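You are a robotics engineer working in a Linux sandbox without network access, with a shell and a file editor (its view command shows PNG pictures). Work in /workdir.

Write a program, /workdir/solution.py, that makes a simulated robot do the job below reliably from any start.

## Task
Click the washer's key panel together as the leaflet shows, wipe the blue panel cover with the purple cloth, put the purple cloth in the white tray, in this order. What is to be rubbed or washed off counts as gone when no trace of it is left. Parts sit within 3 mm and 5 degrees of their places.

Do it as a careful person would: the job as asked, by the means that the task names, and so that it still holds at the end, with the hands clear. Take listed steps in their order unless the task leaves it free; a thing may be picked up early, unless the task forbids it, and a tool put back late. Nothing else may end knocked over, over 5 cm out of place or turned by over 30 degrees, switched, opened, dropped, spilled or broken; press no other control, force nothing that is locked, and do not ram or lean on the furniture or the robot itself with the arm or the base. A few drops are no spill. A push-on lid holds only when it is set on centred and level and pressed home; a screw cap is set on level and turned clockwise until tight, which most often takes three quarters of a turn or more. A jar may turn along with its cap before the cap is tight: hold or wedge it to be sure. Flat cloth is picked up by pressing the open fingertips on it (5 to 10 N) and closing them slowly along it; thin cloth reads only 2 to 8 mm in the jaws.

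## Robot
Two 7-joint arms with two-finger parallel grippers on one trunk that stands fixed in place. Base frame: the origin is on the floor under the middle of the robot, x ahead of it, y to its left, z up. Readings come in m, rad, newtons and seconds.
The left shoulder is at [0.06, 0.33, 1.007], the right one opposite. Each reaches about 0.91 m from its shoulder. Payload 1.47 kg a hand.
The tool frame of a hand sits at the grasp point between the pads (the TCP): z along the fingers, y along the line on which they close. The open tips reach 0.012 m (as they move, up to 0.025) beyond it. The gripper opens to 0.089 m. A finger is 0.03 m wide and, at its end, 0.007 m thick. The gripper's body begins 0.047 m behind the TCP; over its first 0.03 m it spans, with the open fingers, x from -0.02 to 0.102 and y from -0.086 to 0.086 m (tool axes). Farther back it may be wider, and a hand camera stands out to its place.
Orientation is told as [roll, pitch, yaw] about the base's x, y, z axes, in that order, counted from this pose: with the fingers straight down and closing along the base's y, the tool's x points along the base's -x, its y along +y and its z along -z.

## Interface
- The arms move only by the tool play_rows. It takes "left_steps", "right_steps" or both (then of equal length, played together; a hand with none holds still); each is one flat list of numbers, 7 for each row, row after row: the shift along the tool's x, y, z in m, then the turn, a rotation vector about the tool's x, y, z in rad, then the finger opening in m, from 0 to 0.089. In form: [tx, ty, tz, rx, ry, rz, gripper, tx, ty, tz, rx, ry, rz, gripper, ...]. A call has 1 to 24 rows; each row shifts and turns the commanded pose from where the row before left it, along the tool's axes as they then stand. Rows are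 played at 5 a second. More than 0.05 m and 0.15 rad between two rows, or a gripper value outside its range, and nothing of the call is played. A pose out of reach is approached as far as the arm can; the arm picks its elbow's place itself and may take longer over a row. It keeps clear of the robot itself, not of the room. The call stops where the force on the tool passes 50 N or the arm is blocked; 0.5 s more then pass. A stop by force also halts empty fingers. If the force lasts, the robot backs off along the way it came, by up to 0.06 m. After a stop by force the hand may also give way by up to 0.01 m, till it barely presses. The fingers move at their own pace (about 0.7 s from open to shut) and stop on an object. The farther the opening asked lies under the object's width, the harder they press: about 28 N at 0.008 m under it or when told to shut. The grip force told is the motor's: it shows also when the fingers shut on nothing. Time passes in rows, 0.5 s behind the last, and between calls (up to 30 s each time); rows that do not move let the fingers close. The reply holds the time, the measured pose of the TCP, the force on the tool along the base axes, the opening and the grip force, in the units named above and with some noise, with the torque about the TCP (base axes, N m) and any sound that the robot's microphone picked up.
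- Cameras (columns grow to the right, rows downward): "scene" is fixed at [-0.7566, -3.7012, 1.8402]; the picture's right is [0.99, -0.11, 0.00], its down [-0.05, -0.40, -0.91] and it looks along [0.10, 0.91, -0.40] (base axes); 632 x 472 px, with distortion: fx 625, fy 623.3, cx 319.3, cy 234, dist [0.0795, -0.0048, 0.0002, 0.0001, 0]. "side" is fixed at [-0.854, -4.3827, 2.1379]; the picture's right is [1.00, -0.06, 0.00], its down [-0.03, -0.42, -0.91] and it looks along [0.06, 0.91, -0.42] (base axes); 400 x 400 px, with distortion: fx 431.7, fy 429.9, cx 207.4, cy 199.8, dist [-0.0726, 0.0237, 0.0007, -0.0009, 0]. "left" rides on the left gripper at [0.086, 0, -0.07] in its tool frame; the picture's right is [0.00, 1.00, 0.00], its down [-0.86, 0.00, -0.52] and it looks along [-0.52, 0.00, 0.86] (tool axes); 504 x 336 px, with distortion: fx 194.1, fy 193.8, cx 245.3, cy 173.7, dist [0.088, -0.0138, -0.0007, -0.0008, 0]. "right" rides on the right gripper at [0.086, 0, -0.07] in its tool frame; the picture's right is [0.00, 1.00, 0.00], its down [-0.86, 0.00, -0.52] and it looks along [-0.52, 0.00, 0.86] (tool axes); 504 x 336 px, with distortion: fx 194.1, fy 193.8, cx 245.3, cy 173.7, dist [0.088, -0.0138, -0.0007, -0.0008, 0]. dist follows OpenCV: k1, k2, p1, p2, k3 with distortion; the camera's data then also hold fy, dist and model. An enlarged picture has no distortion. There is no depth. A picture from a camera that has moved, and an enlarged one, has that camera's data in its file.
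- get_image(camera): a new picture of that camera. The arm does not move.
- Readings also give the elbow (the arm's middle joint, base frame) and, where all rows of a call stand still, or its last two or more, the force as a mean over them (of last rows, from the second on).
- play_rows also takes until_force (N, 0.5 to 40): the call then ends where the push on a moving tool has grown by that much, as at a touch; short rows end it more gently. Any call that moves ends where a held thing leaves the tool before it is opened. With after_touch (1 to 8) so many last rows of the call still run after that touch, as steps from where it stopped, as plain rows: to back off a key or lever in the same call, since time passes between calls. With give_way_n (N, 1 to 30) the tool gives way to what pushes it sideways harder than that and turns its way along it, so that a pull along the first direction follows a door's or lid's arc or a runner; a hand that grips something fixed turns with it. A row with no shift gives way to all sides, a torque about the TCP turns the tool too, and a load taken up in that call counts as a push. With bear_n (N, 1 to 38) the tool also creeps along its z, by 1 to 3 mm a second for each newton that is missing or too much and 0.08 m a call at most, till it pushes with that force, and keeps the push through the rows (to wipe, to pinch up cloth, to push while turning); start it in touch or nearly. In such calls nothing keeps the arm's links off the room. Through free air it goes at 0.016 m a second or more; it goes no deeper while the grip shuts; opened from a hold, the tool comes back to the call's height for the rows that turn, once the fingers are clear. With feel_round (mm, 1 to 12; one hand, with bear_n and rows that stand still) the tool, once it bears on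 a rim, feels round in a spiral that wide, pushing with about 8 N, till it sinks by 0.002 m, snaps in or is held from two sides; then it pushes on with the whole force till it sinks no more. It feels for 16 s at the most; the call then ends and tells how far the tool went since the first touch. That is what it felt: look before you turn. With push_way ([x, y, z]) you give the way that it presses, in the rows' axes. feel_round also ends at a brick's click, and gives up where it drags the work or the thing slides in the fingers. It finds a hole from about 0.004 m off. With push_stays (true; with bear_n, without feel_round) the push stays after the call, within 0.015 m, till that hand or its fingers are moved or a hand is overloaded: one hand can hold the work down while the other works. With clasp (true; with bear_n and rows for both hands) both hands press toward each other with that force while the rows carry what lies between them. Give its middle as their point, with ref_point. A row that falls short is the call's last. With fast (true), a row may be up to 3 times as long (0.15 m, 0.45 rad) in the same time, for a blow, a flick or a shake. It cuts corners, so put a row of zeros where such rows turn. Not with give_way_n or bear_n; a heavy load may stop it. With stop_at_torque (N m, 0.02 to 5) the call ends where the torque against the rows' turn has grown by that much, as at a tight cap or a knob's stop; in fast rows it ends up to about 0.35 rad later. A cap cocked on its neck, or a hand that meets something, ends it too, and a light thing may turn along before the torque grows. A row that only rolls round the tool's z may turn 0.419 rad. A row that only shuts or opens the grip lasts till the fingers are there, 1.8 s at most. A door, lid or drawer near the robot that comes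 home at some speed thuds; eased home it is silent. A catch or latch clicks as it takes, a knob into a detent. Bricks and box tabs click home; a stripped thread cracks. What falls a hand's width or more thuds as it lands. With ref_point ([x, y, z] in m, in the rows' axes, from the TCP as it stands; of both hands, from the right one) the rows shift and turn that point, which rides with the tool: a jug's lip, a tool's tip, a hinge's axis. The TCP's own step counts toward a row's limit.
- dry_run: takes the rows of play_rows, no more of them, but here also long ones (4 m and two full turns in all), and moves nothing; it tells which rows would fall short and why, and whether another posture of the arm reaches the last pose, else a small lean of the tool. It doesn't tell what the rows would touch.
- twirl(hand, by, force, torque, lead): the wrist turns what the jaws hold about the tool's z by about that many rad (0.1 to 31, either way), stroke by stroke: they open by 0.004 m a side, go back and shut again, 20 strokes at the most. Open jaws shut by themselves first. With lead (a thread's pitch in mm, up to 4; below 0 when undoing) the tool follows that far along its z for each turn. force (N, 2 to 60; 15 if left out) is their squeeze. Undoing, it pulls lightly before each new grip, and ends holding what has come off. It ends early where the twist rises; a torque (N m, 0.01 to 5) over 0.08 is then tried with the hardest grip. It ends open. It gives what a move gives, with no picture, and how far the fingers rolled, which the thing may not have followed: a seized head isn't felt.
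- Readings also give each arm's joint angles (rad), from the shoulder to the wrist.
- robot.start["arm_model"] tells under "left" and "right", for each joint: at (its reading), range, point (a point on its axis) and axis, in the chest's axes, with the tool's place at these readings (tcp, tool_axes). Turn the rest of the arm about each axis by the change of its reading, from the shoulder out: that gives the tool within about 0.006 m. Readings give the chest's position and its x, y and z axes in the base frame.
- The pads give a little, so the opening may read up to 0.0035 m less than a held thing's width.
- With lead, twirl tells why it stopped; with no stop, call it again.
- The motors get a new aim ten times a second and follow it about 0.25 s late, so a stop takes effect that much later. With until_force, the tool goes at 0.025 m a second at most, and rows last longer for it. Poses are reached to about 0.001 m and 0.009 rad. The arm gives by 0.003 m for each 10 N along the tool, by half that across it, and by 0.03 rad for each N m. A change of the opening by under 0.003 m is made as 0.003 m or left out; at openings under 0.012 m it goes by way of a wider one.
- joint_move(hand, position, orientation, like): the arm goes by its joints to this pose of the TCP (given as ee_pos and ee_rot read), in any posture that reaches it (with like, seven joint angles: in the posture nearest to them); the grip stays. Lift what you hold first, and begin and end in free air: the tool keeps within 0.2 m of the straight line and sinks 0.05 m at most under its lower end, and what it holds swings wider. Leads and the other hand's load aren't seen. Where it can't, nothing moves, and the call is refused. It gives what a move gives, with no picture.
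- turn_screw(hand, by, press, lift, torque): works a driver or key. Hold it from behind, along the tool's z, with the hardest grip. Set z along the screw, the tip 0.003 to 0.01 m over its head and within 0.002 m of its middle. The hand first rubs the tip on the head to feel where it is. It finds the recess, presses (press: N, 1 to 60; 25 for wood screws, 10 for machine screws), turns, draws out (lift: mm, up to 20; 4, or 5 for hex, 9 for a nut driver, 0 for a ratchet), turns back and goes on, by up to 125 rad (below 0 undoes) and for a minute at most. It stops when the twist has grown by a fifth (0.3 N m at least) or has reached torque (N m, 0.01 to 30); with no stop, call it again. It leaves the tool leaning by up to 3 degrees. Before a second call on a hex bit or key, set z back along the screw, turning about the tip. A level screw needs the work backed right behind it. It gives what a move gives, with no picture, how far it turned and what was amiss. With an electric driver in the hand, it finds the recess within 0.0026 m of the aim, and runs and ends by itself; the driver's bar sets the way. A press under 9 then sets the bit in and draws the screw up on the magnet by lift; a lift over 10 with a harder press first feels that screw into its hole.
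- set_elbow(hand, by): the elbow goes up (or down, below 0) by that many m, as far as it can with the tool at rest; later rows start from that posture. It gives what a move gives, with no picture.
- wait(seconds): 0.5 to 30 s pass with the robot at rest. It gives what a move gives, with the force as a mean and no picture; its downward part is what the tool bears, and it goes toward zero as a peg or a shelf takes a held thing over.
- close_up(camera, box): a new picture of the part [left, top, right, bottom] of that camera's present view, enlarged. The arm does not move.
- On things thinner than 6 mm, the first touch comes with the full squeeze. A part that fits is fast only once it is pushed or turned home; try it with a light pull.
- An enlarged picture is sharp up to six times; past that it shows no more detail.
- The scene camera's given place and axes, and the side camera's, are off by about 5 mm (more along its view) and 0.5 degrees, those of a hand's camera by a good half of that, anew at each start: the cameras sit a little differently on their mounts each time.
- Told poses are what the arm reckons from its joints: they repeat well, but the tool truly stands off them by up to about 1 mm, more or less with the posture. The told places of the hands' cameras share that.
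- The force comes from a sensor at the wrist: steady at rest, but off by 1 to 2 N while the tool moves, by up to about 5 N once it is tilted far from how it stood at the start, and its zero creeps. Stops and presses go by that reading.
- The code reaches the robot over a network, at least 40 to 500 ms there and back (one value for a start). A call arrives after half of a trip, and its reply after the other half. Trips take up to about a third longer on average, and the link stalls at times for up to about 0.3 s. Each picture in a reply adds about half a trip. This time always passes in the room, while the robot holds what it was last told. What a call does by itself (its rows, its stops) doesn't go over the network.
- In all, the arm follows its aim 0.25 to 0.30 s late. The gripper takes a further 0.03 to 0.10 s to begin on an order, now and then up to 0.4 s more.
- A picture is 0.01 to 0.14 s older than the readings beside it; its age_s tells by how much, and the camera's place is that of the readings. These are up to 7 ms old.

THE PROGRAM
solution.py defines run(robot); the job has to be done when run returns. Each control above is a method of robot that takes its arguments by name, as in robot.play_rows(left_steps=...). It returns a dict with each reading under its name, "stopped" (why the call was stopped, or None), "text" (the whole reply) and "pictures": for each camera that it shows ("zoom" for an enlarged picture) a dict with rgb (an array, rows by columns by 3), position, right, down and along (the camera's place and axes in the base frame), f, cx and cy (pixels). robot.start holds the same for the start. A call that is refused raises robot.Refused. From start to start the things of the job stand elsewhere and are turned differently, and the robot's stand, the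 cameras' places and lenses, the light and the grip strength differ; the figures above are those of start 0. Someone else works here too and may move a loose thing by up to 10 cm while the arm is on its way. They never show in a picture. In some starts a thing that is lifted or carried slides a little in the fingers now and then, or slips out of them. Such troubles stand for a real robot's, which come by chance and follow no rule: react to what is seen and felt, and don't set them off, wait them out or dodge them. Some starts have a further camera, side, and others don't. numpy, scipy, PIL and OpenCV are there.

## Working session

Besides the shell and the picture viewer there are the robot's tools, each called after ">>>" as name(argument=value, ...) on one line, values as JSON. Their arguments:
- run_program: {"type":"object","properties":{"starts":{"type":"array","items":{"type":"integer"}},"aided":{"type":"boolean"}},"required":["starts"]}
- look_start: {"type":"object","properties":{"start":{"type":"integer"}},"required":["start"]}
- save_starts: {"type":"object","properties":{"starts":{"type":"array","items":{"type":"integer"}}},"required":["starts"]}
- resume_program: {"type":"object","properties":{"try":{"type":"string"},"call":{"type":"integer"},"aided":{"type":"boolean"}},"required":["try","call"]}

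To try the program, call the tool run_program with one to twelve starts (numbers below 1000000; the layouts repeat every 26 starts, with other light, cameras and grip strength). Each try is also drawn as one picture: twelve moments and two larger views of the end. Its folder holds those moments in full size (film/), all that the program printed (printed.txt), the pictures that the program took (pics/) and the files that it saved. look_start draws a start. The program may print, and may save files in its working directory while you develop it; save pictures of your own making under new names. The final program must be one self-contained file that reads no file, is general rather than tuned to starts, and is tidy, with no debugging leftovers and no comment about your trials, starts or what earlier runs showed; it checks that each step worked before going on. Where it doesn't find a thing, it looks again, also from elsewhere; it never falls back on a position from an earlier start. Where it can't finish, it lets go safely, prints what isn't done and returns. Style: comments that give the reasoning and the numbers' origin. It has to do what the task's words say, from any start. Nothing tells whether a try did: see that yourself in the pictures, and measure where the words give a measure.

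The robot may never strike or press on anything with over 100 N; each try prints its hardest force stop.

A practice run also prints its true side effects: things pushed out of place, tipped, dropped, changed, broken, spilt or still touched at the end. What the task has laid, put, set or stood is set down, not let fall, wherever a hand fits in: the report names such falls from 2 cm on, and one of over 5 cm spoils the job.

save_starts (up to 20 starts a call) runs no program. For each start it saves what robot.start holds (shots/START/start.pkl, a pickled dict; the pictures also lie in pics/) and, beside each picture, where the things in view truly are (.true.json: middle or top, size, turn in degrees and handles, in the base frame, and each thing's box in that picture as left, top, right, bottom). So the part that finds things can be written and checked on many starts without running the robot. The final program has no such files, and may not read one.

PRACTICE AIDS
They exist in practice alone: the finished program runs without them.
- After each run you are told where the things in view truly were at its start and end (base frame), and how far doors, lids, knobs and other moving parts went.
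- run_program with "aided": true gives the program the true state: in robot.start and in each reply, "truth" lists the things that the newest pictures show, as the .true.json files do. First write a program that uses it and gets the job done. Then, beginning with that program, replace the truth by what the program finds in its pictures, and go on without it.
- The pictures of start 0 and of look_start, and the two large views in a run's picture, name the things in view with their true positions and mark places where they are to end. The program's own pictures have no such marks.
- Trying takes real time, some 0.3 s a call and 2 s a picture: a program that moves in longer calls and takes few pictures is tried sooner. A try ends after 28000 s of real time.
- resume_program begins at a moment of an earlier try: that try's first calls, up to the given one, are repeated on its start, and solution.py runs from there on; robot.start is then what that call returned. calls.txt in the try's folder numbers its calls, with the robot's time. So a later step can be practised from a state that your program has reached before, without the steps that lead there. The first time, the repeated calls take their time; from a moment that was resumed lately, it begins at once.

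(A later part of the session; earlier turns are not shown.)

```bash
        board = find(hand, BOARD, lambda pose: BOARD_GRIP.stance(BOARD, pose))
        if not board.near(seat, 2.5 * MM, 1.5 * DEG):
            hand.take(BOARD, board, BOARD_GRIP)
            hover = self.shell.moved(w=28)   # 4 mm over the rim
            carry(hand, hover.moved(w=5), hover)
            lower_into_seat(hand, BOARD_GRIP, BOARD.shapes, hover, 15)   # on the pins it has sunk 7
            hand.release(BOARD_GRIP.release)
            board = find(hand, BOARD, lambda pose: BOARD_GRIP.stance(BOARD, pose), seat)
            if not board.near(seat, 2.5 * MM, 1.5 * DEG):
                raise Trouble("the board does not lie down on its pins")
        self.board = board.levelled()

    # ---- the display

    def hand_over_display(self):
        """Only the left hand reaches the header: the right one lays the display where both reach."""
        hand = self.right
        self.left.park()
        spots = [Pose.flat(x, y, hand.table, self.shell.yaw + swing * DEG)
                 for x in np.arange(0.54, 0.7, 0.005) for y in np.arange(-0.1, 0.08, 0.015)
                 for swing in (0, -10, 10)]
        spots = [(spot, min(self.left.spare_reach(DISPLAY_GRIP.stance(DISPLAY, spot)) - 0.02, 0)
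                  - 0.02 * norm(spot.t - self.shell.t)) for spot in spots]
        upright = Grip(180, 0, (12, 0, 2), 45)
        spots = [spot for spot in spots if hand.spare_reach(upright.stance(DISPLAY, spot[0])) > 0.01]
        spot = free_spot(hand, spots, 55, 32)
        display = find(hand, DISPLAY, from_above(DISPLAY, 0.17))
        # Pads flat on its sides if the arm's length allows; a lean rolls it a little in the jaws.
        ways = [(Grip(heading, tilt, (12, 0, 2 + 0.4 * abs(lean)), 45), display.turned([lean * DEG, 0, 0], (0, 0, 6)), lean)
                for heading in (180, 0) for tilt in (10, 0, 20, -8) for lean in (0, -4, 4, -8, 8, -12, 12)]

        def merit(way):
            reach = min(hand.spare_reach(way[0].tool(DISPLAY, pose).shifted(UP * height))
                        for pose in (way[1], spot) for height in (0, 0.05))
            return min(reach, 0.004) - abs(way[2]) * 0.0004

        grip, display, _ = max(ways, key=merit)
        hand.travel(grip.tool(DISPLAY, display).shifted(0.05 * UP), grip.opening)
        hand.take(DISPLAY, display, grip)
        carry(hand, spot.moved(w=44), spot.moved(w=10))   # over the caps and the shell's end
        if not hand.touch(0.016) or hand.holding().t[2] > hand.table + 6 * MM:
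            raise Trouble("the display cannot be set down")
        hand.release(grip.release)
        self.display = spot
        hand.park()

    def fit_display(self):
        hand = self.left
        if not self.display:
            self.hand_over_display()

        def stance(pose):
            return DISPLAY_GRIP.stance(DISPLAY, pose)

        header = rectangle(HEADER, 0, 130, 60, 4)
        hand.travel(stance(self.board.moved(HEADER - 30, 0, 8)))
        board = Fit(BOARD.shapes, self.board, hand.look(self.board.carry(header)), ON_TABLE)
        if board.sure:
            self.board = board.pose.levelled()
        seat = self.board.moved(HEADER, 0, DISPLAY_SEAT)
        guess, self.display = self.display, None
        display = find(hand, DISPLAY, stance, guess)
        self.display = display
        hand.take(DISPLAY, display, DISPLAY_GRIP)
        hover = seat.moved(w=17)   # 3 mm over the shell's rim
        carry(hand, hover.moved(w=5), hover)
        before = hand.snaps
        lower_into_seat(hand, DISPLAY_GRIP, DISPLAY.shapes, hover, 13.8)
        if hand.snaps == before:
            hand.click((8, 14, 18, 22, 26))
        if hand.snaps == before:
            raise Trouble("the display does not snap on the header")
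        hand.release(DISPLAY_GRIP.release)
        hand.rise(0.014, 0.002)
        hand.travel(stance(self.board.moved(HEADER - 30, 0, 8)))
        fit = Fit(DIGITS, seat, hand.look_at(DISPLAY, seat), (4, 4, 4, 0.5, 2, 2))
        if not (fit.sure and fit.pose.near(seat, 3 * MM, 4 * DEG)):
            raise Trouble("the display is not seen on its header")

    # ---- the cover

    def fit_cover(self):
        hand = self.left
        self.measure_shell()
        seat = self.shell.moved(w=COVER_SEAT)

        def stance(pose):
            return COVER_GRIP.stance(COVER, pose)

        hand.take(COVER, find(hand, COVER, stance), COVER_GRIP)
        hover = self.shell.moved(w=29)   # the display stands about level with the rim, at 24
        carry(hand, hover.moved(w=5), hover)
        before = hand.snaps
        lower_into_seat(hand, COVER_GRIP, COVER.shapes, hover, 10)
        if hand.snaps == before:
            hand.click((8, 15, 19, 23, 27, 31))
        if hand.snaps == before:
            raise Trouble("the cover does not snap on")
        hand.release(COVER_GRIP.release)
        self.cover = find(hand, COVER, stance, seat)
        if not self.cover.near(seat, 2.5 * MM, 1 * DEG):
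            raise Trouble("the cover does not sit on the shell")
        hand.park()

    # ---- the caps

    def find_cap(self, part, hole):
        hand = self.right
        fitted = [self.cover.at(u, 0, 14) for u in KEYS[:hole]]
        for shot in survey(hand):
            for lead in sight(part, shot, hand.table, 8):
                if any(norm((lead.t - key)[:2]) < 0.02 for key in fitted) or lead.t[0] > 0.88:
                    continue
                hand.travel(CAP_GRIP.stance(part, lead))
                shots = hand.look_at(part, lead)
                fit = Fit(part.shapes, lead, shots[1:], (5, 5, 0.3, 0.05, 0.05, 0.05))
                if fit.sure and fit.share > 0.75:
                    return fit.pose.levelled(), shots[0]
        raise Trouble(f"no {part.name} is to be found")

    def fit_cap(self, hole):
        hand, part = self.right, CAPS[hole]
        cap, shot = self.find_cap(part, hole)
        plan = Plan(shot, cap.t[2] + 0.01)
        room = plan.room(cap.t, 0.017)
        fingers = np.array([(u, side * v, 0) for u in range(-10, 24, 3) for v in (19, 24) for side in (1, -1)]) * MM
        ways = [Pose.flat(*cap.t, heading * DEG) for heading in (0, 20, -20, 45, -45, 70, -70, 90, -90)]
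        ways = [way for way in ways if hand.spare_reach(CAP_GRIP.tool(part, way)) > 0] or ways
        cap = max(ways, key=lambda way: min(room[plan.cells(way.carry(fingers))].min(), 0.005))
        hand.take(part, cap, CAP_GRIP)
        hover = Pose.flat(*self.cover.at(KEYS[hole], 0, 18))
        front = self.cover.at(KEYS[hole], -55, 22)
        carry(hand, Pose.flat(*front), hover.moved(w=5))
        shots = hand.look_at(part, hand.holding(), self.cover.carry(rectangle(KEYS[hole], 0, 140, 70, 14)))
        cover = Fit(COVER.shapes, self.cover, shots[::2], (3, 3, 1, 0.2, 0.2, 0.3), (4, 2, 1.2, 0.8))
        if cover.share < 0.5:
            raise Trouble("the cover is not seen under the cap")
        self.cover = cover.pose.levelled()
        find_in_hand(hand, part.shapes, CAP_GRIP, shots[1:2], (2, 1.2, 0.6))
        hover = Pose.flat(*self.cover.at(KEYS[hole], 0, 17))
        hand.move(hand.tool_for(hover), step=0.006)
        depth = 10.5 * MM
        if hand.touch(depth, step=0.0015) and hand.holding().t[2] > hover.t[2] - 6 * MM:
            hand.wiggle(2.5 * MM)
            hand.touch(depth - (hover.t[2] - hand.holding().t[2]), step=0.0015)
        if hand.holding().t[2] > hover.t[2] - 6 * MM:
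            raise Trouble(f"the {part.name} does not go into its hole")
        before = hand.snaps
        hand.release(CAP_GRIP.release)
        hand.rise(0.022, 0.006)
        hand.jaws(0)
        hand.move(fingers_at(self.cover.at(KEYS[hole], 0, 28), CAP_GRIP.R, 0))
        hand.touch(0.008, 2, 0.0006)
        if hand.snaps == before:
            hand.click((5, 9, 13, 17, 21, 25))
        hand.rise(0.02)
        if hand.snaps == before:
            raise Trouble(f"the {part.name} does not snap")

    # ---- the cloth

    def find_cloth(self, shot, height):
        plan = Plan(shot, height)
        count, labels, stats, _ = cv2.connectedComponentsWithStats(
            ((CLOTH.colour(plan.colours) > 0.5) & plan.seen).astype(np.uint8))
        if count < 2 or stats[1:, cv2.CC_STAT_AREA].max() < 300:
            return None
        return plan.points[labels == 1 + np.argmax(stats[1:, cv2.CC_STAT_AREA])]

    def take_cloth(self):
        hand = self.left
        points = next((p for shot in survey(hand) for p in [self.find_cloth(shot, hand.table)] if p is not None), None)
        if points is None:
            raise Trouble("the purple cloth is not to be found")
        hand.travel(camera_over(points.mean(0), 0.22))
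        points = self.find_cloth(hand.look()[0], hand.table + 0.006)
        if points is None:
            raise Trouble("the purple cloth is no longer there")
        middle = points.mean(0)
        length = np.linalg.svd(points[:, :2] - middle[:2], full_matrices=False)[2][0]
        R = attitude(np.arctan2(length[1], length[0]) % np.pi - np.pi / 2 if abs(length[1]) > 0.5
                     else np.arctan(length[1] / length[0]) - np.pi / 2)
        hand.travel(fingers_at(middle + 0.03 * UP, R, 0.06), 0.06)
        hand.touch(0.04, 3, 0.003)
        hand.origin = hand.pose
        hand.play(hand.still(6), bear_n=7)
        hand.opening = 0
        hand.play([[0, 0, 0, 0, 0, 0, gap] for gap in np.linspace(0.057, 0, 20)] + hand.still(3), bear_n=7)
        hand.aim = hand.pose
        hand.play(hand.rows(hand.aim.shifted(0.03 * UP), step=0.01))
        hand.aim = hand.pose
        if not hand.holds(CLOTH):
            raise Trouble("the fingers did not get hold of the cloth")
        hand.part = CLOTH
        hand.rise(0.12, 0.02)

    def wipe(self):
        hand = self.left
        if not hand.part:
            self.take_cloth()
        R = attitude(self.cover.yaw, 25 * DEG)

        def over(u, v, w):
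            return fingers_at(self.cover.at(u, v, w), R, hand.gap)

        for round_ in range(3):
            hand.move(over(HEADER, 0, 135), over(HEADER, 0, 40), step=0.02)
            if not hand.touch(0.03):
                raise Trouble("the cloth does not meet the cover")
            down = {"bear_n": 6, "push_way": (R.T @ -UP).tolist()}
            for v in (0, 9, -9)[round_:round_ + 1]:
                for u in (-168, -42) * 2:
                    hand.aim = hand.pose
                    goal = over(u, v, 0)
                    hand.play(hand.rows(goal.shifted(UP * (hand.aim.t[2] - goal.t[2])), step=0.012, rest=1), **down)
            hand.aim = hand.pose
            hand.play(hand.rows(hand.aim.shifted(0.02 * UP), step=0.01))
            hand.aim = hand.pose
            hand.move(over(-42, 0, 130), over(-225, 0, 130), step=0.02)
            hand.look(self.cover.carry(rectangle(HEADER, 0, 140, 62, 14)))

    def stow_cloth(self):
        hand = self.left
        hand.move(camera_over(np.array([0.84, 0.33, hand.table]), 0.3), step=0.03)
        shot = hand.look()[0]
        rough = sight(TRAY, shot, hand.table, 1)
        if not rough:
            raise Trouble("the white tray is not to be seen")
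        tray = Pose.flat(*rough[0].t, wrap(2 * rough[0].yaw) / 2)
        R = attitude(tray.yaw, 30 * DEG)
        hand.move(*(fingers_at(tray.at(-5, v, w), R, hand.gap) for v, w in ((10, 125), (10, 85), (-40, 25))), step=0.015)
        hand.touch(0.022, 2)
        hand.release(0.045)
        hand.rise(0.1)
        hand.travel(camera_over(tray.t, 0.27))
        hand.look()
        hand.park()


def run(robot):
    job = Job(robot)
    steps = [("the board on its pins", job.fit_board), ("the display on its header", job.fit_display),
             ("the cover on the shell", job.fit_cover)]
    steps += [(f"the {cap.name} in hole {hole + 1}", lambda hole=hole: job.fit_cap(hole)) for hole, cap in enumerate(CAPS)]
    steps += [("the cover wiped", lambda: (job.right.park(), job.wipe())), ("the cloth in the tray", job.stow_cloth)]
    try:
        job.prepare()
        while steps:
            job.insist(steps[0][1])
            print("Done:", steps.pop(0)[0])
    except Trouble as trouble:
        print(f"Giving up: {trouble}. Not done: {', '.join(name for name, _ in steps)}.")
E
python - <<'E'
p='/workdir/src/b_vision.py'; s=open(p).read()
s=s.replace('''    def room(self):
        """For each cell, the distance to the nearest one that is not seen to be bare table."""''','''    def room(self, centre=UP, radius=0.0):
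        """For each cell, the distance to the nearest one that is not seen to be bare table.
        What is within the radius of the centre does not count."""''')
s=s.replace('''        bare = cv2.medianBlur(''','''        bare |= norm((self.points - centre)[..., :2], axis=-1) < radius
        bare = cv2.medianBlur(''')
open(p,'w').write(s)
E
cat > dev/debug.py <<'E'


# ======================= development wrapper (not part of the final program) =======================
import pickle, sys, os, builtins, traceback
np.set_printoptions(suppress=True, linewidth=200, precision=2)
_LOG = open('log.txt', 'w'); _STATE = dict(t=0, n=0, pic=0, truth=[], calls=0)
def log(*a): print(f"{_STATE['calls']:4d} {_STATE['t']:6.1f}", *a, file=_LOG, flush=True) if False else builtins.print(f"{_STATE['calls']:4d} {_STATE['t']:6.1f}", *a, file=_LOG, flush=True)
def print(*a): builtins.print(f"[{_STATE['t']:.0f}]", *a); log('#####', *a)
def show(p): return f"{(p.t*1000).round(1)} {np.degrees(Rotation.from_matrix(p.R).as_euler('xyz')).round(1)}"
def _caller(skip=('play', 'move', '_play', '_fit', '_look', 'look_at', '<genexpr>', '<listcomp>', 'wrapped')):
    f = sys._getframe(2); names = []
    while f and len(names) < 2:
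        if f.f_code.co_name not in skip: names.append(f.f_code.co_name)
        f = f.f_back
    return '<'.join(names)
_read0 = Hand.read
def _read(self, r):
    _read0(self, r); _STATE['t'] = r['time']; self.reply = r
    if r.get('truth'): _STATE['truth'] = r['truth']
Hand.read = _read
_play0 = Hand.play
def _play(self, rows, **k):
    who = _caller()
    try: return _play0(self, rows, **k)
    finally:
        notes = [l[:110] for l in self.reply['text'].split('\n') if not l.startswith(('left_', 'right_', 'chest', 'time', 'head pan')) and 'joints allow' not in l]
        a = np.degrees(angles_of(self.pose.R)).round(1)
        log(f"{self.side[0].upper()} {who} n={len(rows)} p={(self.pose.t*1000).round(1)} a={a} d={((self.pose.t-self.aim.t)*1000).round(1)} gap={self.gap*1000:.1f} F={self.force}", *notes)
Hand.play = _play
_look0 = Hand.look
os.makedirs('shots', exist_ok=True)
def _look(self, *regions):
    shots = _look0(self, *regions); _STATE['pic'] += 1
    for s in shots: s.number = _STATE['pic']
    pickle.dump(dict(pics=[s.picture for s in shots], gap=self.gap, mount=(self.mount.R, self.mount.t), tint=self.tint, table=self.table, side=self.side, who=_caller(),
                     tool=(self.pose.R, self.pose.t), held=(self.held.R, self.held.t), part=self.part and self.part.name), open(f"shots/{_STATE['pic']:03d}.pkl", 'wb'))
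    log(f"PIC {_STATE['pic']} {self.side} {_caller()}", [s.rgb.shape[:2] for s in shots[1:]])
    return shots
Hand.look = _look
_shot0 = Shot.__init__
def _shot(self, picture, *a): _shot0(self, picture, *a); self.picture = picture
Shot.__init__ = _shot
_fit0 = Fit.__init__
def _fit(self, shapes, start, shots, *a, **k):
    _fit0(self, shapes, start, shots, *a, **k)
    name = next((p.name for p in (SHELL, BOARD, DISPLAY, COVER, SILVER, TRAY) if p.shapes is shapes), 'other').split()[-1]
    log(f"   fit {name} {_caller()} {show(self.pose)} moved {show(start.inverse() @ self.pose)} share {self.share:.2f} weak {self.weakest:.2f} n {self.count}")
Fit.__init__ = _fit
_mount0 = camera_mount
def camera_mount(s):
    m, c, miss = _mount0(s); log('MOUNT', show(m), 'cover', show(c), 'miss', round(miss, 2), len(s)); return m, c, miss
class _Counted:
    def __init__(s, robot): s._r = robot
    def __getattr__(s, n):
        v = getattr(s._r, n)
        if n in ('start', 'Refused') or not callable(v): return v
        def wrapped(**k): _STATE['calls'] += 1; return v(**k)
        return wrapped
_insist0 = Job.insist
def _insist(self, step, *a):
    r = _insist0(self, step, *a)
    pickle.dump({k: (lambda v: ('pose', v.R, v.t) if isinstance(v, Pose) else v)(v) for k, v in
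                 {**{k: v for k, v in self.__dict__.items() if not isinstance(v, Hand)},
                  **{f'{h.side}.{k}': getattr(h, k) for h in (self.left, self.right) for k in ('mount', 'tint', 'table', 'opening')}}.items()}, open(f"state_{_STATE['calls']}.pkl", 'wb'))
    return r
Job.insist = _insist
_run0 = run
def run(robot): _run0(_Counted(robot))
E
cat > build.sh <<'E'
#!/bin/bash
# build.sh [extra files...]: concatenate the source parts into solution.py
cd /workdir; cat src/*.py "$@" > solution.py; python -m py_compile solution.py && echo built $(wc -l < solution.py) lines
E
chmod +x build.sh; ./build.sh dev/debug.py; python -m pyflakes solution.py 2>&1 | head
```

```text
built 1321 lines
python3.13: No module named pyflakes
```

>>> run_program(starts=[30], aided=true)

```text
start 30: the program ran to its end; ended at 383 s after 227 calls; force stops 0; side effects: none; picture: runs/019_start30/film.png
truly, at the start (base frame, m): green circuit board middle [0.669, 0.061, 0.747], turned -91.0 degrees; black display block middle [0.744, -0.309, 0.746], turned -118.0 degrees; blue panel cover middle [0.592, 0.033, 0.747], turned -90.0 degrees; silver key cap middle [0.625, -0.264, 0.75], turned -147.0 degrees; silver key cap middle [0.649, -0.147, 0.75], turned 179.0 degrees; silver key cap middle [0.723, -0.192, 0.75], turned -179.0 degrees; silver key cap middle [0.649, -0.187, 0.75], turned 178.0 degrees; red key cap middle [0.568, -0.217, 0.75], turned -162.0 degrees; green key cap middle [0.769, -0.22, 0.75], turned 171.0 degrees; purple cloth middle [0.62, 0.382, 0.743], its own corners [[0.53, 0.426, 0.742], [0.531, 0.425, 0.745], [0.71, 0.421, 0.745], [0.709, 0.424, 0.742]], 56% lying open; panel tray top [0.86, 0.385, 0.744], turned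 -90.0 degrees; teal t-shirt middle [0.771, -0.689, 0.742], its own corners (two of the hem, then the upper outer ends) [[0.565, -0.887, 0.742], [0.518, -0.557, 0.742], [0.85, -0.424, 0.743], [0.92, -0.923, 0.743]], the middle of its top edge [0.972, -0.661, 0.742], 100% lying open
truly, at the end (base frame, m): green circuit board middle [0.761, 0.049, 0.767], turned -90.0 degrees; black display block middle [0.744, -0.309, 0.746], turned -118.0 degrees; blue panel cover middle [0.592, 0.033, 0.747], turned -90.0 degrees; silver key cap middle [0.625, -0.264, 0.75], turned -147.0 degrees; silver key cap middle [0.649, -0.147, 0.75], turned 179.0 degrees; silver key cap middle [0.723, -0.192, 0.75], turned -179.0 degrees; silver key cap middle [0.649, -0.187, 0.75], turned 178.0 degrees; red key cap middle [0.568, -0.217, 0.75], turned -162.0 degrees; green key cap middle [0.769, -0.22, 0.75], turned 171.0 degrees; purple cloth middle [0.62, 0.382, 0.743], its own corners [[0.53, 0.426, 0.742], [0.531, 0.425, 0.745], [0.71, 0.421, 0.745], [0.709, 0.424, 0.742]], 56% lying open; panel tray top [0.86, 0.385, 0.744], turned -90.0 degrees; beige panel shell middle [0.761, 0.049, 0.764], turned -90.0 degrees; teal t-shirt middle [0.771, -0.689, 0.742], its own corners (two of the hem, then the upper outer ends) [[0.565, -0.887, 0.742], [0.518, -0.557, 0.742], [0.85, -0.424, 0.743], [0.92, -0.923, 0.743]], the middle of its top edge [0.972, -0.661, 0.742], 100% lying open; white tray middle [0.86, 0.385, 0.755], turned -90.0 degrees; leaflet middle [1.006, 0.034, 0.873], turned -102.0 degrees
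[109]   the left arm cannot get where it should: once more
[146]   the left arm cannot get where it should: once more
[202]   the board does not lie down on its pins: once more
[241]   the board does not lie down on its pins: once more
[256] Done: the board on its pins
[273]   the right arm cannot get where it should: once more
[289]   the right arm cannot get where it should: once more
[305]   the right arm cannot get where it should: once more
[320]   the right arm cannot get where it should: once more
[336]   the right arm cannot get where it should: once more
[352]   the right arm cannot get where it should: once more
[367]   the right arm cannot get where it should: once more
[383] Giving up: the right arm cannot get where it should. Not done: the display on its header, the cover on the shell, the silver cap in hole 1, the silver cap in hole 2, the silver cap in hole 3, the silver cap in hole 4, the red cap in hole 5, the green cap in hole 6, the cover wiped, the cloth in the tray.
```

```bash
cd /workdir; ls runs/019_start30; wc -l runs/019_start30/log.txt; sed -n 1,75p runs/019_start30/log.txt | cut -c1-215
```

```text
calls.txt
film
film.png
log.txt
pics
printed.txt
shots
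solution.py
state_147.pkl
state_21.pkl
state_3.pkl
state_39.pkl
394 runs/019_start30/log.txt
   1    3.1 L face_forward<prepare n=12 p=[ 398.1  236.5 1039.8] a=[-0. -0.  0.] d=[ 0.1  0.4 -0.6] gap=88.8 F=[0.5 0.  0.3]
   2    6.3 R face_forward<prepare n=12 p=[ 475.8 -636.4 1033.4] a=[-0.2 -0.1 -0.2] d=[ 0.3 -0.2 -0.2] gap=88.8 F=[0.1 0.3 0.2]
   3    9.3 R travel<park n=11 p=[ 499.8 -299.9  949.5] a=[-0.2 15.   0.2] d=[-0.2  0.1 -0.5] gap=88.8 F=[ 0.1 -0.1  0.2]
   4   11.9 L travel<survey n=9 p=[582.7  80.4 955.8] a=[ 0.  30.9 -0.1] d=[-0.4  0.4  0.1] gap=88.8 F=[-0.1 -0.2  0.1]
   5   11.9 PIC 1 left survey<calibrate []
   5   11.9    fit cover refine<search [593.6  34.4 735.9] [-0.1 -0.5 89.5] moved [ 2.4  0.4 -4.1] [-0.1 -0.5  0.4] share 0.53 weak 0.00 n 418
   5   11.9    fit cover refine<search [593.6  34.8 735.8] [ 0.  -0.2 89.5] moved [ 0.4  0.  -4.2] [ 0.  -0.2  0. ] share 0.53 weak 0.00 n 421
   5   11.9    fit cover refine<search [593.6  34.4 735.9] [  0.1   0.4 -90.5] moved [-2.4 -0.4 -4.1] [0.1 0.4 0.4] share 0.80 weak 0.52 n 634
   5   11.9    fit cover refine<search [593.6  34.4 735.9] [  0.    0.3 -90.5] moved [-0.1 -0.  -4.1] [0.  0.3 0. ] share 0.79 weak 0.54 n 632
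   5   11.9    fit cover refine<search [593.  -73.2 736.1] [-1.9 -0.7 89.4] moved [-9.2  0.8 -3.9] [-1.9 -0.7  0.4] share 0.52 weak 0.00 n 420
   5   11.9    fit cover refine<search [592.6 -73.5 736.1] [-0.  -0.1 89.5] moved [-0.3  0.4 -3.9] [-0.  -0.1  0.1] share 0.51 weak 0.00 n 411
   5   11.9    fit cover refine<search [592.6 -58.6 735.5] [ -0.4   0.6 -90.6] moved [-5.4 -1.5 -4.5] [-0.4  0.6  0.4] share 0.45 weak 0.00 n 361
   5   11.9    fit cover refine<search [592.8 -59.4 736.8] [  0.   -0.  -90.5] moved [ 0.9  0.2 -3.2] [ 0.  -0.   0.1] share 0.42 weak 0.00 n 336
   6   15.8 L travel<calibrate n=7 p=[556.3 -25.7 845.7] a=[ 0.  31.1  0. ] d=[ 0.5 -0.1  0.1] gap=88.8 F=[-0.4  0.2  0. ]
   8   15.8 PIC 2 left calibrate<insist [(332, 504)]
   8   15.8    fit cover calibrate<insist [593.3  34.7 735.2] [  0.3  -0.  -90.5] moved [-0.3 -0.3 -0.7] [ 0.3 -0.  -0. ] share 0.91 weak 0.73 n 1282
   9   20.0 L travel<calibrate n=13 p=[587.   12.  845.9] a=[-79.9  31.   -0.1] d=[0.4 0.9 0.3] gap=88.8 F=[ 1.  -1.1 -0.9]
  11   20.0 PIC 3 left calibrate<insist [(332, 504)]
  11   20.0    fit cover calibrate<insist [593.8  33.4 735.1] [ -0.1  -0.2 -90.5] moved [ 1.   0.2 -0.8] [-0.1 -0.2  0. ] share 0.92 weak 0.75 n 1220
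  12   25.1 L travel<calibrate n=17 p=[610.  -25.3 851. ] a=[-0.2  0.1 -0. ] d=[-0.4  0.3 -0.1] gap=88.8 F=[ 0.4  0.8 -0.1]
  14   25.1 PIC 4 left calibrate<insist [(332, 504)]
  14   25.1    fit cover calibrate<insist [590.9  34.6 735.3] [  0.   -0.2 -90.5] moved [-0.2 -2.7 -0.6] [ 0.  -0.2  0.1] share 0.81 weak 0.68 n 1150
  15   29.7 L travel<calibrate n=15 p=[592.8 -27.9 852.9] a=[79.8 11.   0.1] d=[ 0.1 -0.1  0.4] gap=88.8 F=[-0.1  0.6  0.3]
  17   29.7 PIC 5 left calibrate<insist [(332, 504)]
  17   29.7    fit cover calibrate<insist [591.6  32.9 735.9] [  0.2   0.3 -90.5] moved [ 1.6 -2.  -0. ] [0.2 0.3 0.1] share 0.82 weak 0.65 n 1089
  18   35.0 L travel<calibrate n=18 p=[534.1 -25.6 833.6] a=[ 0.2 45.1  0.1] d=[ 0.3 -0.  -0.2] gap=88.8 F=[-0.5  0.   0.6]
  20   35.0 PIC 6 left calibrate<insist [(332, 504)]
  20   35.0    fit cover calibrate<insist [594.3  34.7 735.7] [  0.6   0.  -90.5] moved [-0.3  0.7 -0.2] [0.6 0.  0. ] share 0.89 weak 0.76 n 1258
  20   35.0 MOUNT [ 1.3 -0.4 -4. ] [-0.2 -0.1 -0.2] cover [592.5  33.6 739.4] [ -0.    0.  -90.3] miss 0.8 5
  21   38.9 L travel<park n=11 p=[499.8 299.9 949.7] a=[ 0.2 15.1 -0.1] d=[-0.2 -0.1  0.3] gap=88.8 F=[-0.1 -0.3 -0.1]
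  22   40.9 R travel<survey n=6 p=[ 592.7 -229.7  955.2] a=[ 0.  31.  -0.2] d=[-0.4  0.3 -0.5] gap=88.8 F=[ 0.3 -0.6  0.2]
  23   40.9 PIC 7 right survey<calibrate []
  23   40.9    fit cover refine<search [592.3  34.  742.7] [-0.6  0.6 89.9] moved [-0.  -0.3  2.7] [-0.6  0.6 -1.5] share 0.57 weak 0.00 n 265
  23   40.9    fit cover refine<search [592.2  34.7 742.5] [ 0.   0.1 89.9] moved [0.7 0.1 2.5] [ 0.   0.1 -0.1] share 0.59 weak 0.00 n 265
  23   40.9    fit cover refine<search [592.7  33.7 743. ] [  2.3  -0.9 -90.1] moved [0.3 0.7 3. ] [ 2.3 -0.9 -1.5] share 0.82 weak 0.65 n 530
  23   40.9    fit cover refine<search [592.1  35.  741.8] [  0.   -0.2 -90.1] moved [-1.4 -0.6  1.8] [ 0.  -0.2 -0.1] share 0.81 weak 0.58 n 531
  23   40.9    fit cover refine<search [591.9 -74.2 742.5] [ 0.1 -0.1 89.8] moved [-12.2  -0.1   2.5] [ 0.1 -0.1  0.8] share 0.54 weak 0.06 n 414
  23   40.9    fit cover refine<search [591.9 -74.6 741.9] [ 0.   0.2 89.9] moved [-0.4  0.   1.9] [0.  0.2 0. ] share 0.59 weak 0.00 n 449
  23   40.9    fit cover refine<search [594.9 -61.1 752.6] [  8.6   0.  -90.1] moved [-1.   2.9 12.6] [8.6 0.  0.8] share 0.45 weak 0.00 n 332
  24   44.7 R travel<calibrate n=7 p=[553.9 -95.2 851.4] a=[-0.  31.  -0.2] d=[-0.7 -0.2 -0.1] gap=88.8 F=[ 0.3 -0.4  0. ]
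  26   44.7 PIC 8 right calibrate<insist [(332, 504)]
  26   44.7    fit cover calibrate<insist [591.7  36.2 741.7] [  0.3  -0.  -90.2] moved [-1.2 -0.5 -0.1] [ 0.3 -0.  -0.1] share 0.95 weak 0.87 n 1265
  27   48.9 R travel<calibrate n=13 p=[585.  -58.7 851.5] a=[-79.6  30.8   0.1] d=[-0.4 -0.4  0. ] gap=88.8 F=[ 0.4 -0.2 -0.5]
  29   48.9 PIC 9 right calibrate<insist [(332, 504)]
  29   48.9    fit cover calibrate<insist [594.6  33.1 741.4] [ -0.3  -0.1 -90.1] moved [ 1.9  2.5 -0.4] [-0.3 -0.1 -0. ] share 0.95 weak 0.86 n 1200
  30   54.0 R travel<calibrate n=17 p=[609.  -94.9 856.6] a=[-0.2 -0.2 -0.1] d=[-0.2  0.1 -0.4] gap=88.8 F=[ 0.5  0.3 -0.2]
  32   54.0 PIC 10 right calibrate<insist [(332, 504)]
  32   54.0    fit cover calibrate<insist [592.4  35.9 741.3] [ -0.   -0.  -90.2] moved [-0.9  0.3 -0.5] [-0. -0. -0.] share 0.92 weak 0.81 n 1232
  33   59.0 R travel<calibrate n=17 p=[ 585.9 -131.3  851.6] a=[80.  31.3  0.1] d=[0.5 0.3 0.1] gap=88.8 F=[0.2 0.1 0.9]
  35   59.0 PIC 11 right calibrate<insist [(332, 504)]
  35   59.0    fit cover calibrate<insist [588.1  34.1 742.1] [ -0.5   0.  -90.2] moved [ 0.9 -4.   0.3] [-0.5  0.  -0. ] share 0.96 weak 0.87 n 1234
  36   63.8 R travel<calibrate n=15 p=[532.3 -94.9 839.9] a=[ 0.3 45.  -0.1] d=[-0.3  0.1  0.3] gap=88.8 F=[ 0.1 -0.6  0.2]
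  38   63.8 PIC 12 right calibrate<insist [(332, 504)]
  38   63.8    fit cover calibrate<insist [591.6  36.  741.6] [  0.6  -0.  -90.2] moved [-0.9 -0.6 -0.2] [ 0.6 -0.  -0. ] share 0.96 weak 0.95 n 1283
  38   63.8 MOUNT [3.2 0.  1.5] [-0.1  0.   0. ] cover [591.4  32.9 740.2] [ -0.   -0.  -90.2] miss 1.14 5
  39   67.4 R travel<park n=9 p=[ 499.5 -299.3  950.4] a=[ 0.  15.  -0.1] d=[-0.5  0.7  0.2] gap=88.8 F=[ 0.2 -0.3  0. ]
  40   70.0 L travel<survey n=9 p=[582.9  79.2 954.4] a=[-0.1 31.   0.1] d=[-0.2 -0.8 -0.7] gap=88.8 F=[-0.6 -0.1  0.3]
  41   70.0 PIC 13 left survey<leads []
  41   70.0    fit shell refine<search [769.2  58.  738.2] [-6.9 -0.  90.1] moved [ 2.  -3.2 -1.1] [-6.9 -0.  -0.6] share 0.90 weak 0.00 n 785
  41   70.0    fit shell refine<search [769.4  57.9 738. ] [  7.    0.  -89.9] moved [-1.8  3.4 -1.4] [ 7.   0.  -0.6] share 0.91 weak 0.06 n 794
  41   70.0    fit shell refine<search [770.2 -37.8 737. ] [-7.6 -0.2 90.2] moved [ 0.1 -4.2 -2.4] [-7.6 -0.2 -0.5] share 0.73 weak 0.11 n 636
  41   70.0    fit shell refine<search [770.3 -37.8 736.9] [  7.7   0.2 -89.8] moved [-0.2  4.3 -2.4] [ 7.7  0.2 -0.5] share 0.73 weak 0.06 n 638
  41   70.0    fit shell refine<search [754.9  45.9 760. ] [ 2.7  0.1 90. ] moved [-2.   1.1  0.7] [ 2.7  0.1 -0.7] share 0.91 weak 0.00 n 796
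  41   70.0    fit shell refine<search [754.9  46.  760. ] [ -2.8  -0.1 -90. ] moved [ 2.  -1.1  0.7] [-2.8 -0.1 -0.7] share 0.93 weak 0.11 n 810
  41   70.0    fit shell refine<search [756.8 146.1 756.9] [ 1.6 -0.  90.1] moved [ 4.1 -2.8 -2.5] [ 1.6 -0.  -0.6] share 0.67 weak 0.28 n 585
  41   70.0    fit shell refine<search [758.2 143.2 754.5] [ -0.7   0.1 -89.9] moved [-1.2  4.2 -4.8] [-0.7  0.1 -0.6] share 0.68 weak 0.00 n 593
  42   74.8 L travel<find n=8 p=[720.3 146.2 856.1] a=[-0.1 31.   0.1] d=[ 0.1  0.1 -0.5] gap=88.8 F=[-0.4 -0.2  0.2]
  45   74.8 PIC 14 left find<measure_shell [(332, 504), (332, 504)]
  45   74.8    fit shell refine<find [760.  149.3 752.4] [ 1.  -0.5 90. ] moved [ 3.2 -3.4 -4.4] [-0.7 -0.5 -0.1] share 0.56 weak 0.28 n 742
  46   78.4 L travel<survey n=8 p=[583.2  80.  955.5] a=[-0.1 31.   0.1] d=[0.1 0.  0.4] gap=88.8 F=[-0.3  0.   0.2]
  47   78.4 PIC 15 left survey<leads []
  47   78.4    fit board refine<search [669.7  64.4 739.2] [ 6.8  0.6 88.5] moved [ 2.4  0.3 -0.2] [ 6.8  0.6 -0.6] share 0.44 weak 0.00 n 409
  47   78.4    fit board refine<search [669.6  62.9 739.5] [ -6.4  -0.2 -91.4] moved [-0.9 -0.4  0.1] [-6.4 -0.2 -0.5] share 0.84 weak 0.57 n 786
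  47   78.4    fit board refine<search [670.8 150.1 746. ] [11.6 -0.3 88.7] moved [-1.9  1.2  6.6] [11.6 -0.3 -0.4] share 0.35 weak 0.00 n 331
  47   78.4    fit board refine<search [672.5 153.  733.7] [ 10.8   2.4 -90.9] moved [-1.1  0.5 -5.7] [10.8  2.4 -0.1] share 0.40 weak 0.00 n 380
```

```bash
cd /workdir; sed -n 76,330p runs/019_start30/log.txt | grep -v "refine<search" | cut -c1-235 | sed -n '1,22p;95,150p'
```

```text
  48   81.9 L travel<find n=7 p=[643.8  86.  831. ] a=[-1.1  8.5 -0.4] d=[-0.5 -0.4 -0.3] gap=88.8 F=[-0.1  0.   0.2]
  49   81.9 PIC 16 left find<fit_board []
  49   81.9    fit board refine<find [669.2  63.  739.3] [  1.9  -0.1 -91.4] moved [-0.  -0.4 -0.2] [8.3 0.1 0. ] share 0.80 weak 0.49 n 751
  49   81.9    fit board refine<find [669.2  63.  739.2] [  0.4  -0.1 -91.4] moved [ 0.  -0.  -0.1] [ 0.4 -0.1 -0. ] share 0.82 weak 0.52 n 773
  50   84.0 L take<fit_board n=4 p=[665.   86.  795.2] a=[-1.5 15.  -0.1] d=[-0.3  0.1  0.4] gap=29.7 F=[-0.5 -0.2  0.2]
  51   86.0 L touch<take n=6 p=[665.4  85.7 771.1] a=[-1.5 15.  -0. ] d=[ 0.3 -0.2  0.1] gap=29.7 F=[-0.1 -0.4  0.2]
  52   87.2 L take<fit_board n=2 p=[665.2  85.8 770.8] a=[-1.5 15.  -0.1] d=[ 0.1 -0.1 -0.2] gap=29.7 F=[-0.1 -0.3  0.1]
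  53   89.0 L jaws<take n=4 p=[665.2  85.7 770.9] a=[-1.5 15.  -0.1] d=[ 0.1 -0.2 -0.1] gap=22.1 F=[-0.1 -0.3  0.4]
  55   94.2 L carry<fit_board n=32 p=[717.  107.3 816.8] a=[95.1 14.8 -0. ] d=[-47.5 -19.3   4.9] gap=22.1 F=[-0.4  0.2 -0.2] left hand out of reach, approached as far as the arm can: row 1 (row 1: the arm is stretched; short by 0.005 
  56   98.6 L withdraw<insist n=18 p=[665.1  85.9 836.6] a=[-1.4 14.9 -0. ] d=[-0.1  0.1 -0.2] gap=22.1 F=[ 0.6  0.  -0.7]
  57  104.3 L touch<withdraw n=24 p=[665.4  85.6 771. ] a=[-1.4 15.  -0.1] d=[0. 0. 0.] gap=22.1 F=[-0.1 -0.1  0.5] stopped in row 24 (left hand): the force on the tool changed by as much as was asked; the commanded pose now l
  58  106.0 L jaws<release n=4 p=[665.3  85.5 771.1] a=[-1.4 15.  -0.1] d=[-0.1 -0.1  0.1] gap=32.4 F=[-0.2 -0.3  0.2]
  59  108.7 L withdraw<insist n=9 p=[665.   85.5 824.4] a=[-1.4 15.  -0.1] d=[-0.4 -0.1  0. ] gap=32.4 F=[0. 0. 0.]
  59  108.7 #####   the left arm cannot get where it should: once more
  60  110.6 L travel<find n=6 p=[722.1 149.6 852.7] a=[-0.3 31.1  0. ] d=[-0.6  0.3  0.6] gap=88.8 F=[-0.6 -0.3  0.1]
  63  110.6 PIC 17 left find<measure_shell [(332, 504), (332, 504)]
  63  110.6    fit shell refine<find [762.7 151.8 752.6] [-6.6 -0.1 90. ] moved [ 2.5 -2.8  0.2] [-6.6 -0.1 -0. ] share 0.56 weak 0.31 n 740
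  64  114.2 L travel<survey n=8 p=[583.1  79.9 954.8] a=[-0.1 30.9  0.3] d=[ 0.  -0.1 -0.3] gap=88.8 F=[-0.2 -0.3  0.3]
  65  114.2 PIC 18 left survey<leads []
  66  117.8 L travel<find n=7 p=[644.2  87.4 830.2] a=[-1.4  9.3 -0.4] d=[ 0.3 -0.4 -0.2] gap=88.8 F=[-0.3 -0.2  0.3]
  67  117.8 PIC 19 left find<fit_board []
  67  117.8    fit board refine<find [669.4  63.8 739.4] [  2.6  -0.2 -91.3] moved [ 0.4 -0.3  0.6] [8.2 0.3 0.1] share 0.77 weak 0.41 n 723
 132  232.2    fit board find_in_hand<lower_into_seat [760.8  50.2 778.5] [ -0.1   0.1 -90. ] moved [0.2 0.2 0.1] [-0. -0.  0.] share 0.76 weak 0.33 n 453
 133  235.9 L touch<lower_into_seat n=12 p=[757.2  71.9 791.7] a=[-0.1 16.4 -0.3] d=[0. 0. 0.] gap=22.1 F=[-0.5  0.1  0.3] stopped in row 12 (left hand): the force on the tool changed by as much as was asked; the commanded pose now l
 134  237.8 L jaws<release n=4 p=[757.2  71.9 791.7] a=[-0.1 16.4 -0.3] d=[0. 0. 0.] gap=30.4 F=[-0.1 -0.1 -0.1]
 135  239.5 L travel<find n=5 p=[756.8  71.7 824.4] a=[-0.1 16.4 -0.3] d=[-0.4 -0.2  0. ] gap=30.4 F=[ 0.5 -0.1 -0.3]
 136  241.1 L travel<find n=4 p=[730.1  73.2 850.7] a=[ 0.1 15.   0. ] d=[-1.   0.3  0. ] gap=88.8 F=[ 0.2 -0.2 -0.1]
 137  241.1 PIC 38 left find<fit_board []
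 137  241.1    fit board refine<find [761.3  49.8 759.3] [  2.1  -0.1 -90. ] moved [0.3 0.7 0.3] [ 2.1 -0.1  0. ] share 0.76 weak 0.48 n 716
 137  241.1 #####   the board does not lie down on its pins: once more
 138  243.6 L travel<find n=6 p=[723.7  50.6 849.9] a=[-0.1 31.2  0. ] d=[ 0.4  0.5 -0.4] gap=88.8 F=[ 0.  -0.4  0. ]
 141  243.6 PIC 39 left find<measure_shell [(332, 504), (332, 504)]
 141  243.6    fit shell refine<find [760.9  50.1 750.8] [ -0.1  -0.  -90. ] moved [0.  0.4 0.2] [-0.1 -0.  -0. ] share 0.91 weak 0.87 n 1206
 142  247.0 L travel<survey n=7 p=[583.4  79.7 955.4] a=[ 0.3 30.8 -0.3] d=[ 0.3 -0.3  0.3] gap=88.8 F=[ 0.2 -0.5  0.1]
 143  247.0 PIC 40 left survey<leads []
 144  253.2 L travel<find n=8 p=[740.6  73.4 851. ] a=[ 0.   3.3 -0.4] d=[ 0.  -0.  -0.2] gap=88.8 F=[ 0.   0.1 -0.6]
 145  253.2 PIC 41 left find<fit_board []
 145  253.2    fit board refine<find [761.5  49.8 759.3] [  0.4  -0.  -90. ] moved [ 0.6 -2.1 -0.6] [11.8  0.2  0.2] share 0.56 weak 0.51 n 526
 146  255.5 L travel<find n=5 p=[731.9  72.8 850.8] a=[-0.1 15.3  0.2] d=[0.1 0.2 0. ] gap=88.8 F=[ 0.2 -0.3 -0.1]
 147  255.5 PIC 42 left find<fit_board []
 147  255.5    fit board refine<find [761.5  50.  759.7] [  1.2  -0.1 -90. ] moved [-0.1  0.   0.5] [ 0.9 -0.   0. ] share 0.77 weak 0.52 n 725
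 147  255.5 ##### Done: the board on its pins
 148  258.9 L travel<park n=11 p=[500.  300.1 949.8] a=[-0.1 15.2 -0.1] d=[0.  0.1 0.4] gap=88.8 F=[ 0.3 -0.4 -0.2]
 149  261.9 R travel<free_spot n=10 p=[576.  -22.  935.1] a=[ 0. 31.  0.] d=[-0.4 -0.4 -0.8] gap=88.8 F=[ 0.5 -0.5 -0.1]
 150  261.9 PIC 43 right free_spot<hand_over_display []
 151  264.9 R travel<survey n=8 p=[ 592.9 -229.7  956.3] a=[-0.  30.9  0. ] d=[-0.2  0.3  0.4] gap=88.8 F=[ 0.4 -0.3  0. ]
 152  264.9 PIC 44 right survey<leads []
 153  268.4 R travel<find n=10 p=[ 708.4 -308.7  818.1] a=[-0.  30.9  0. ] d=[0.7 0.1 0.1] gap=88.8 F=[ 0.2 -0.1  0.2]
 155  268.4 PIC 45 right find<hand_over_display [(332, 504)]
 155  268.4    fit display refine<find [ 743.7 -308.7  740.5] [   1.5   -0.2 -118.3] moved [0.4 0.3 0.1] [8.8 0.3 0.2] share 0.88 weak 0.77 n 748
 155  268.4    fit display refine<find [ 743.4 -308.5  740.4] [   0.1   -0.2 -118.3] moved [-0.  -0.3  0.2] [ 0.1 -0.2 -0. ] share 0.89 weak 0.80 n 760
 156  271.0 R travel<hand_over_display n=4 p=[ 708.1 -308.4  825.2] a=[-0.1 31.  -0. ] d=[0.1 0.4 0. ] gap=88.8 F=[ 0.2 -0.3  0.3]
 157  273.1 R travel<hand_over_display n=16 p=[ 719.2 -310.2  824.8] a=[21.2 23.7 -0.1] d=[-23.5  -0.3   5.4] gap=45.3 F=[ 0.7 -0.5  0.1] right hand out of reach, approached as far as the arm can: row 5 (row 5: joint 7 at its end (1 is
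 157  273.1 #####   the right arm cannot get where it should: once more
 158  274.7 L travel<park n=4 p=[500.2 300.3 949.7] a=[-0.1 15.2  0. ] d=[0.2 0.3 0.3] gap=88.8 F=[ 0.1  0.  -0.1]
 159  277.9 R travel<free_spot n=11 p=[576.  -21.  936.3] a=[ 0.2 31.   0.1] d=[-0.4  0.6  0.4] gap=88.8 F=[ 0.5 -0.7  0.3]
 160  277.9 PIC 46 right free_spot<hand_over_display []
 161  280.8 R travel<survey n=8 p=[ 593.  -229.6  956.3] a=[ 0.1 31.2 -0. ] d=[-0.1  0.4  0.4] gap=88.8 F=[ 0.4 -0.4  0. ]
 162  280.8 PIC 47 right survey<leads []
 163  284.6 R travel<find n=10 p=[ 707.9 -308.5  818.4] a=[-0.  31.  -0.1] d=[ 0.   0.2 -0.1] gap=88.8 F=[ 0.6 -0.3  0.1]
 165  284.6 PIC 48 right find<hand_over_display [(332, 504)]
 165  284.6    fit display refine<find [ 743.7 -308.7  740.6] [   1.3   -0.2 -118.3] moved [ 0.6  0.4 -0.3] [ 9. -0.  0.] share 0.91 weak 0.86 n 775
 165  284.6    fit display refine<find [ 743.5 -308.5  740.6] [   0.1   -0.1 -118.3] moved [-0.  -0.2  0.4] [ 0.1 -0.1 -0. ] share 0.90 weak 0.85 n 768
 166  287.1 R travel<hand_over_display n=4 p=[ 707.7 -308.2  825.3] a=[-0.  31.  -0.1] d=[-0.2  0.4  0.1] gap=88.8 F=[ 0.5 -0.3  0.1]
 167  289.0 R travel<hand_over_display n=16 p=[ 718.6 -309.2  825.8] a=[21.8 24.  -0.3] d=[-24.2   0.7   6.2] gap=44.9 F=[0.4 0.  0.5] right hand out of reach, approached as far as the arm can: row 5 (row 5: joint 7 at its end (1 is at
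 167  289.0 #####   the right arm cannot get where it should: once more
 168  290.6 L travel<park n=4 p=[500.3 300.1 949.7] a=[-0.1 15.1 -0. ] d=[0.3 0.1 0.3] gap=88.8 F=[ 0.1  0.  -0.5]
 169  293.9 R travel<free_spot n=11 p=[574.7 -22.5 936.4] a=[ 0.1 31.   0.1] d=[-1.7 -0.9  0.5] gap=88.8 F=[ 0.4 -0.4  0.3]
 170  293.9 PIC 49 right free_spot<hand_over_display []
 171  296.9 R travel<survey n=8 p=[ 593.2 -230.6  955.9] a=[ 0.1 31.   0.1] d=[ 0.1 -0.6  0. ] gap=88.8 F=[ 0.3 -0.3  0.1]
 172  296.9 PIC 50 right survey<leads []
 173  300.4 R travel<find n=10 p=[ 707.9 -309.1  819. ] a=[ 0.1 31.   0.1] d=[-0.  -0.4  0.8] gap=88.8 F=[ 0.5 -0.8  0. ]
 175  300.4 PIC 51 right find<hand_over_display [(332, 504)]
 175  300.4    fit display refine<find [ 743.8 -308.8  740.9] [   1.5   -0.3 -118.3] moved [0.7 0.3 0.4] [ 8.9 -0.1 -0. ] share 0.91 weak 0.83 n 778
 175  300.4    fit display refine<find [ 743.6 -308.6  740.9] [   0.1   -0.2 -118.3] moved [-0.  -0.3  0.7] [ 0.1 -0.2 -0. ] share 0.91 weak 0.83 n 776
 176  303.0 R travel<hand_over_display n=4 p=[ 707.8 -309.1  824.8] a=[ 0.1 30.9  0.1] d=[-0.1 -0.2 -0.4] gap=88.8 F=[ 0.3 -0.5  0. ]
 177  304.8 R travel<hand_over_display n=16 p=[ 718.4 -308.8  824.5] a=[21.7 23.7 -0.1] d=[-24.5   1.2   4.6] gap=44.4 F=[0.1 0.3 0.4] right hand out of reach, approached as far as the arm can: row 5 (row 5: joint 7 at its end (1 is at
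 177  304.8 #####   the right arm cannot get where it should: once more
```

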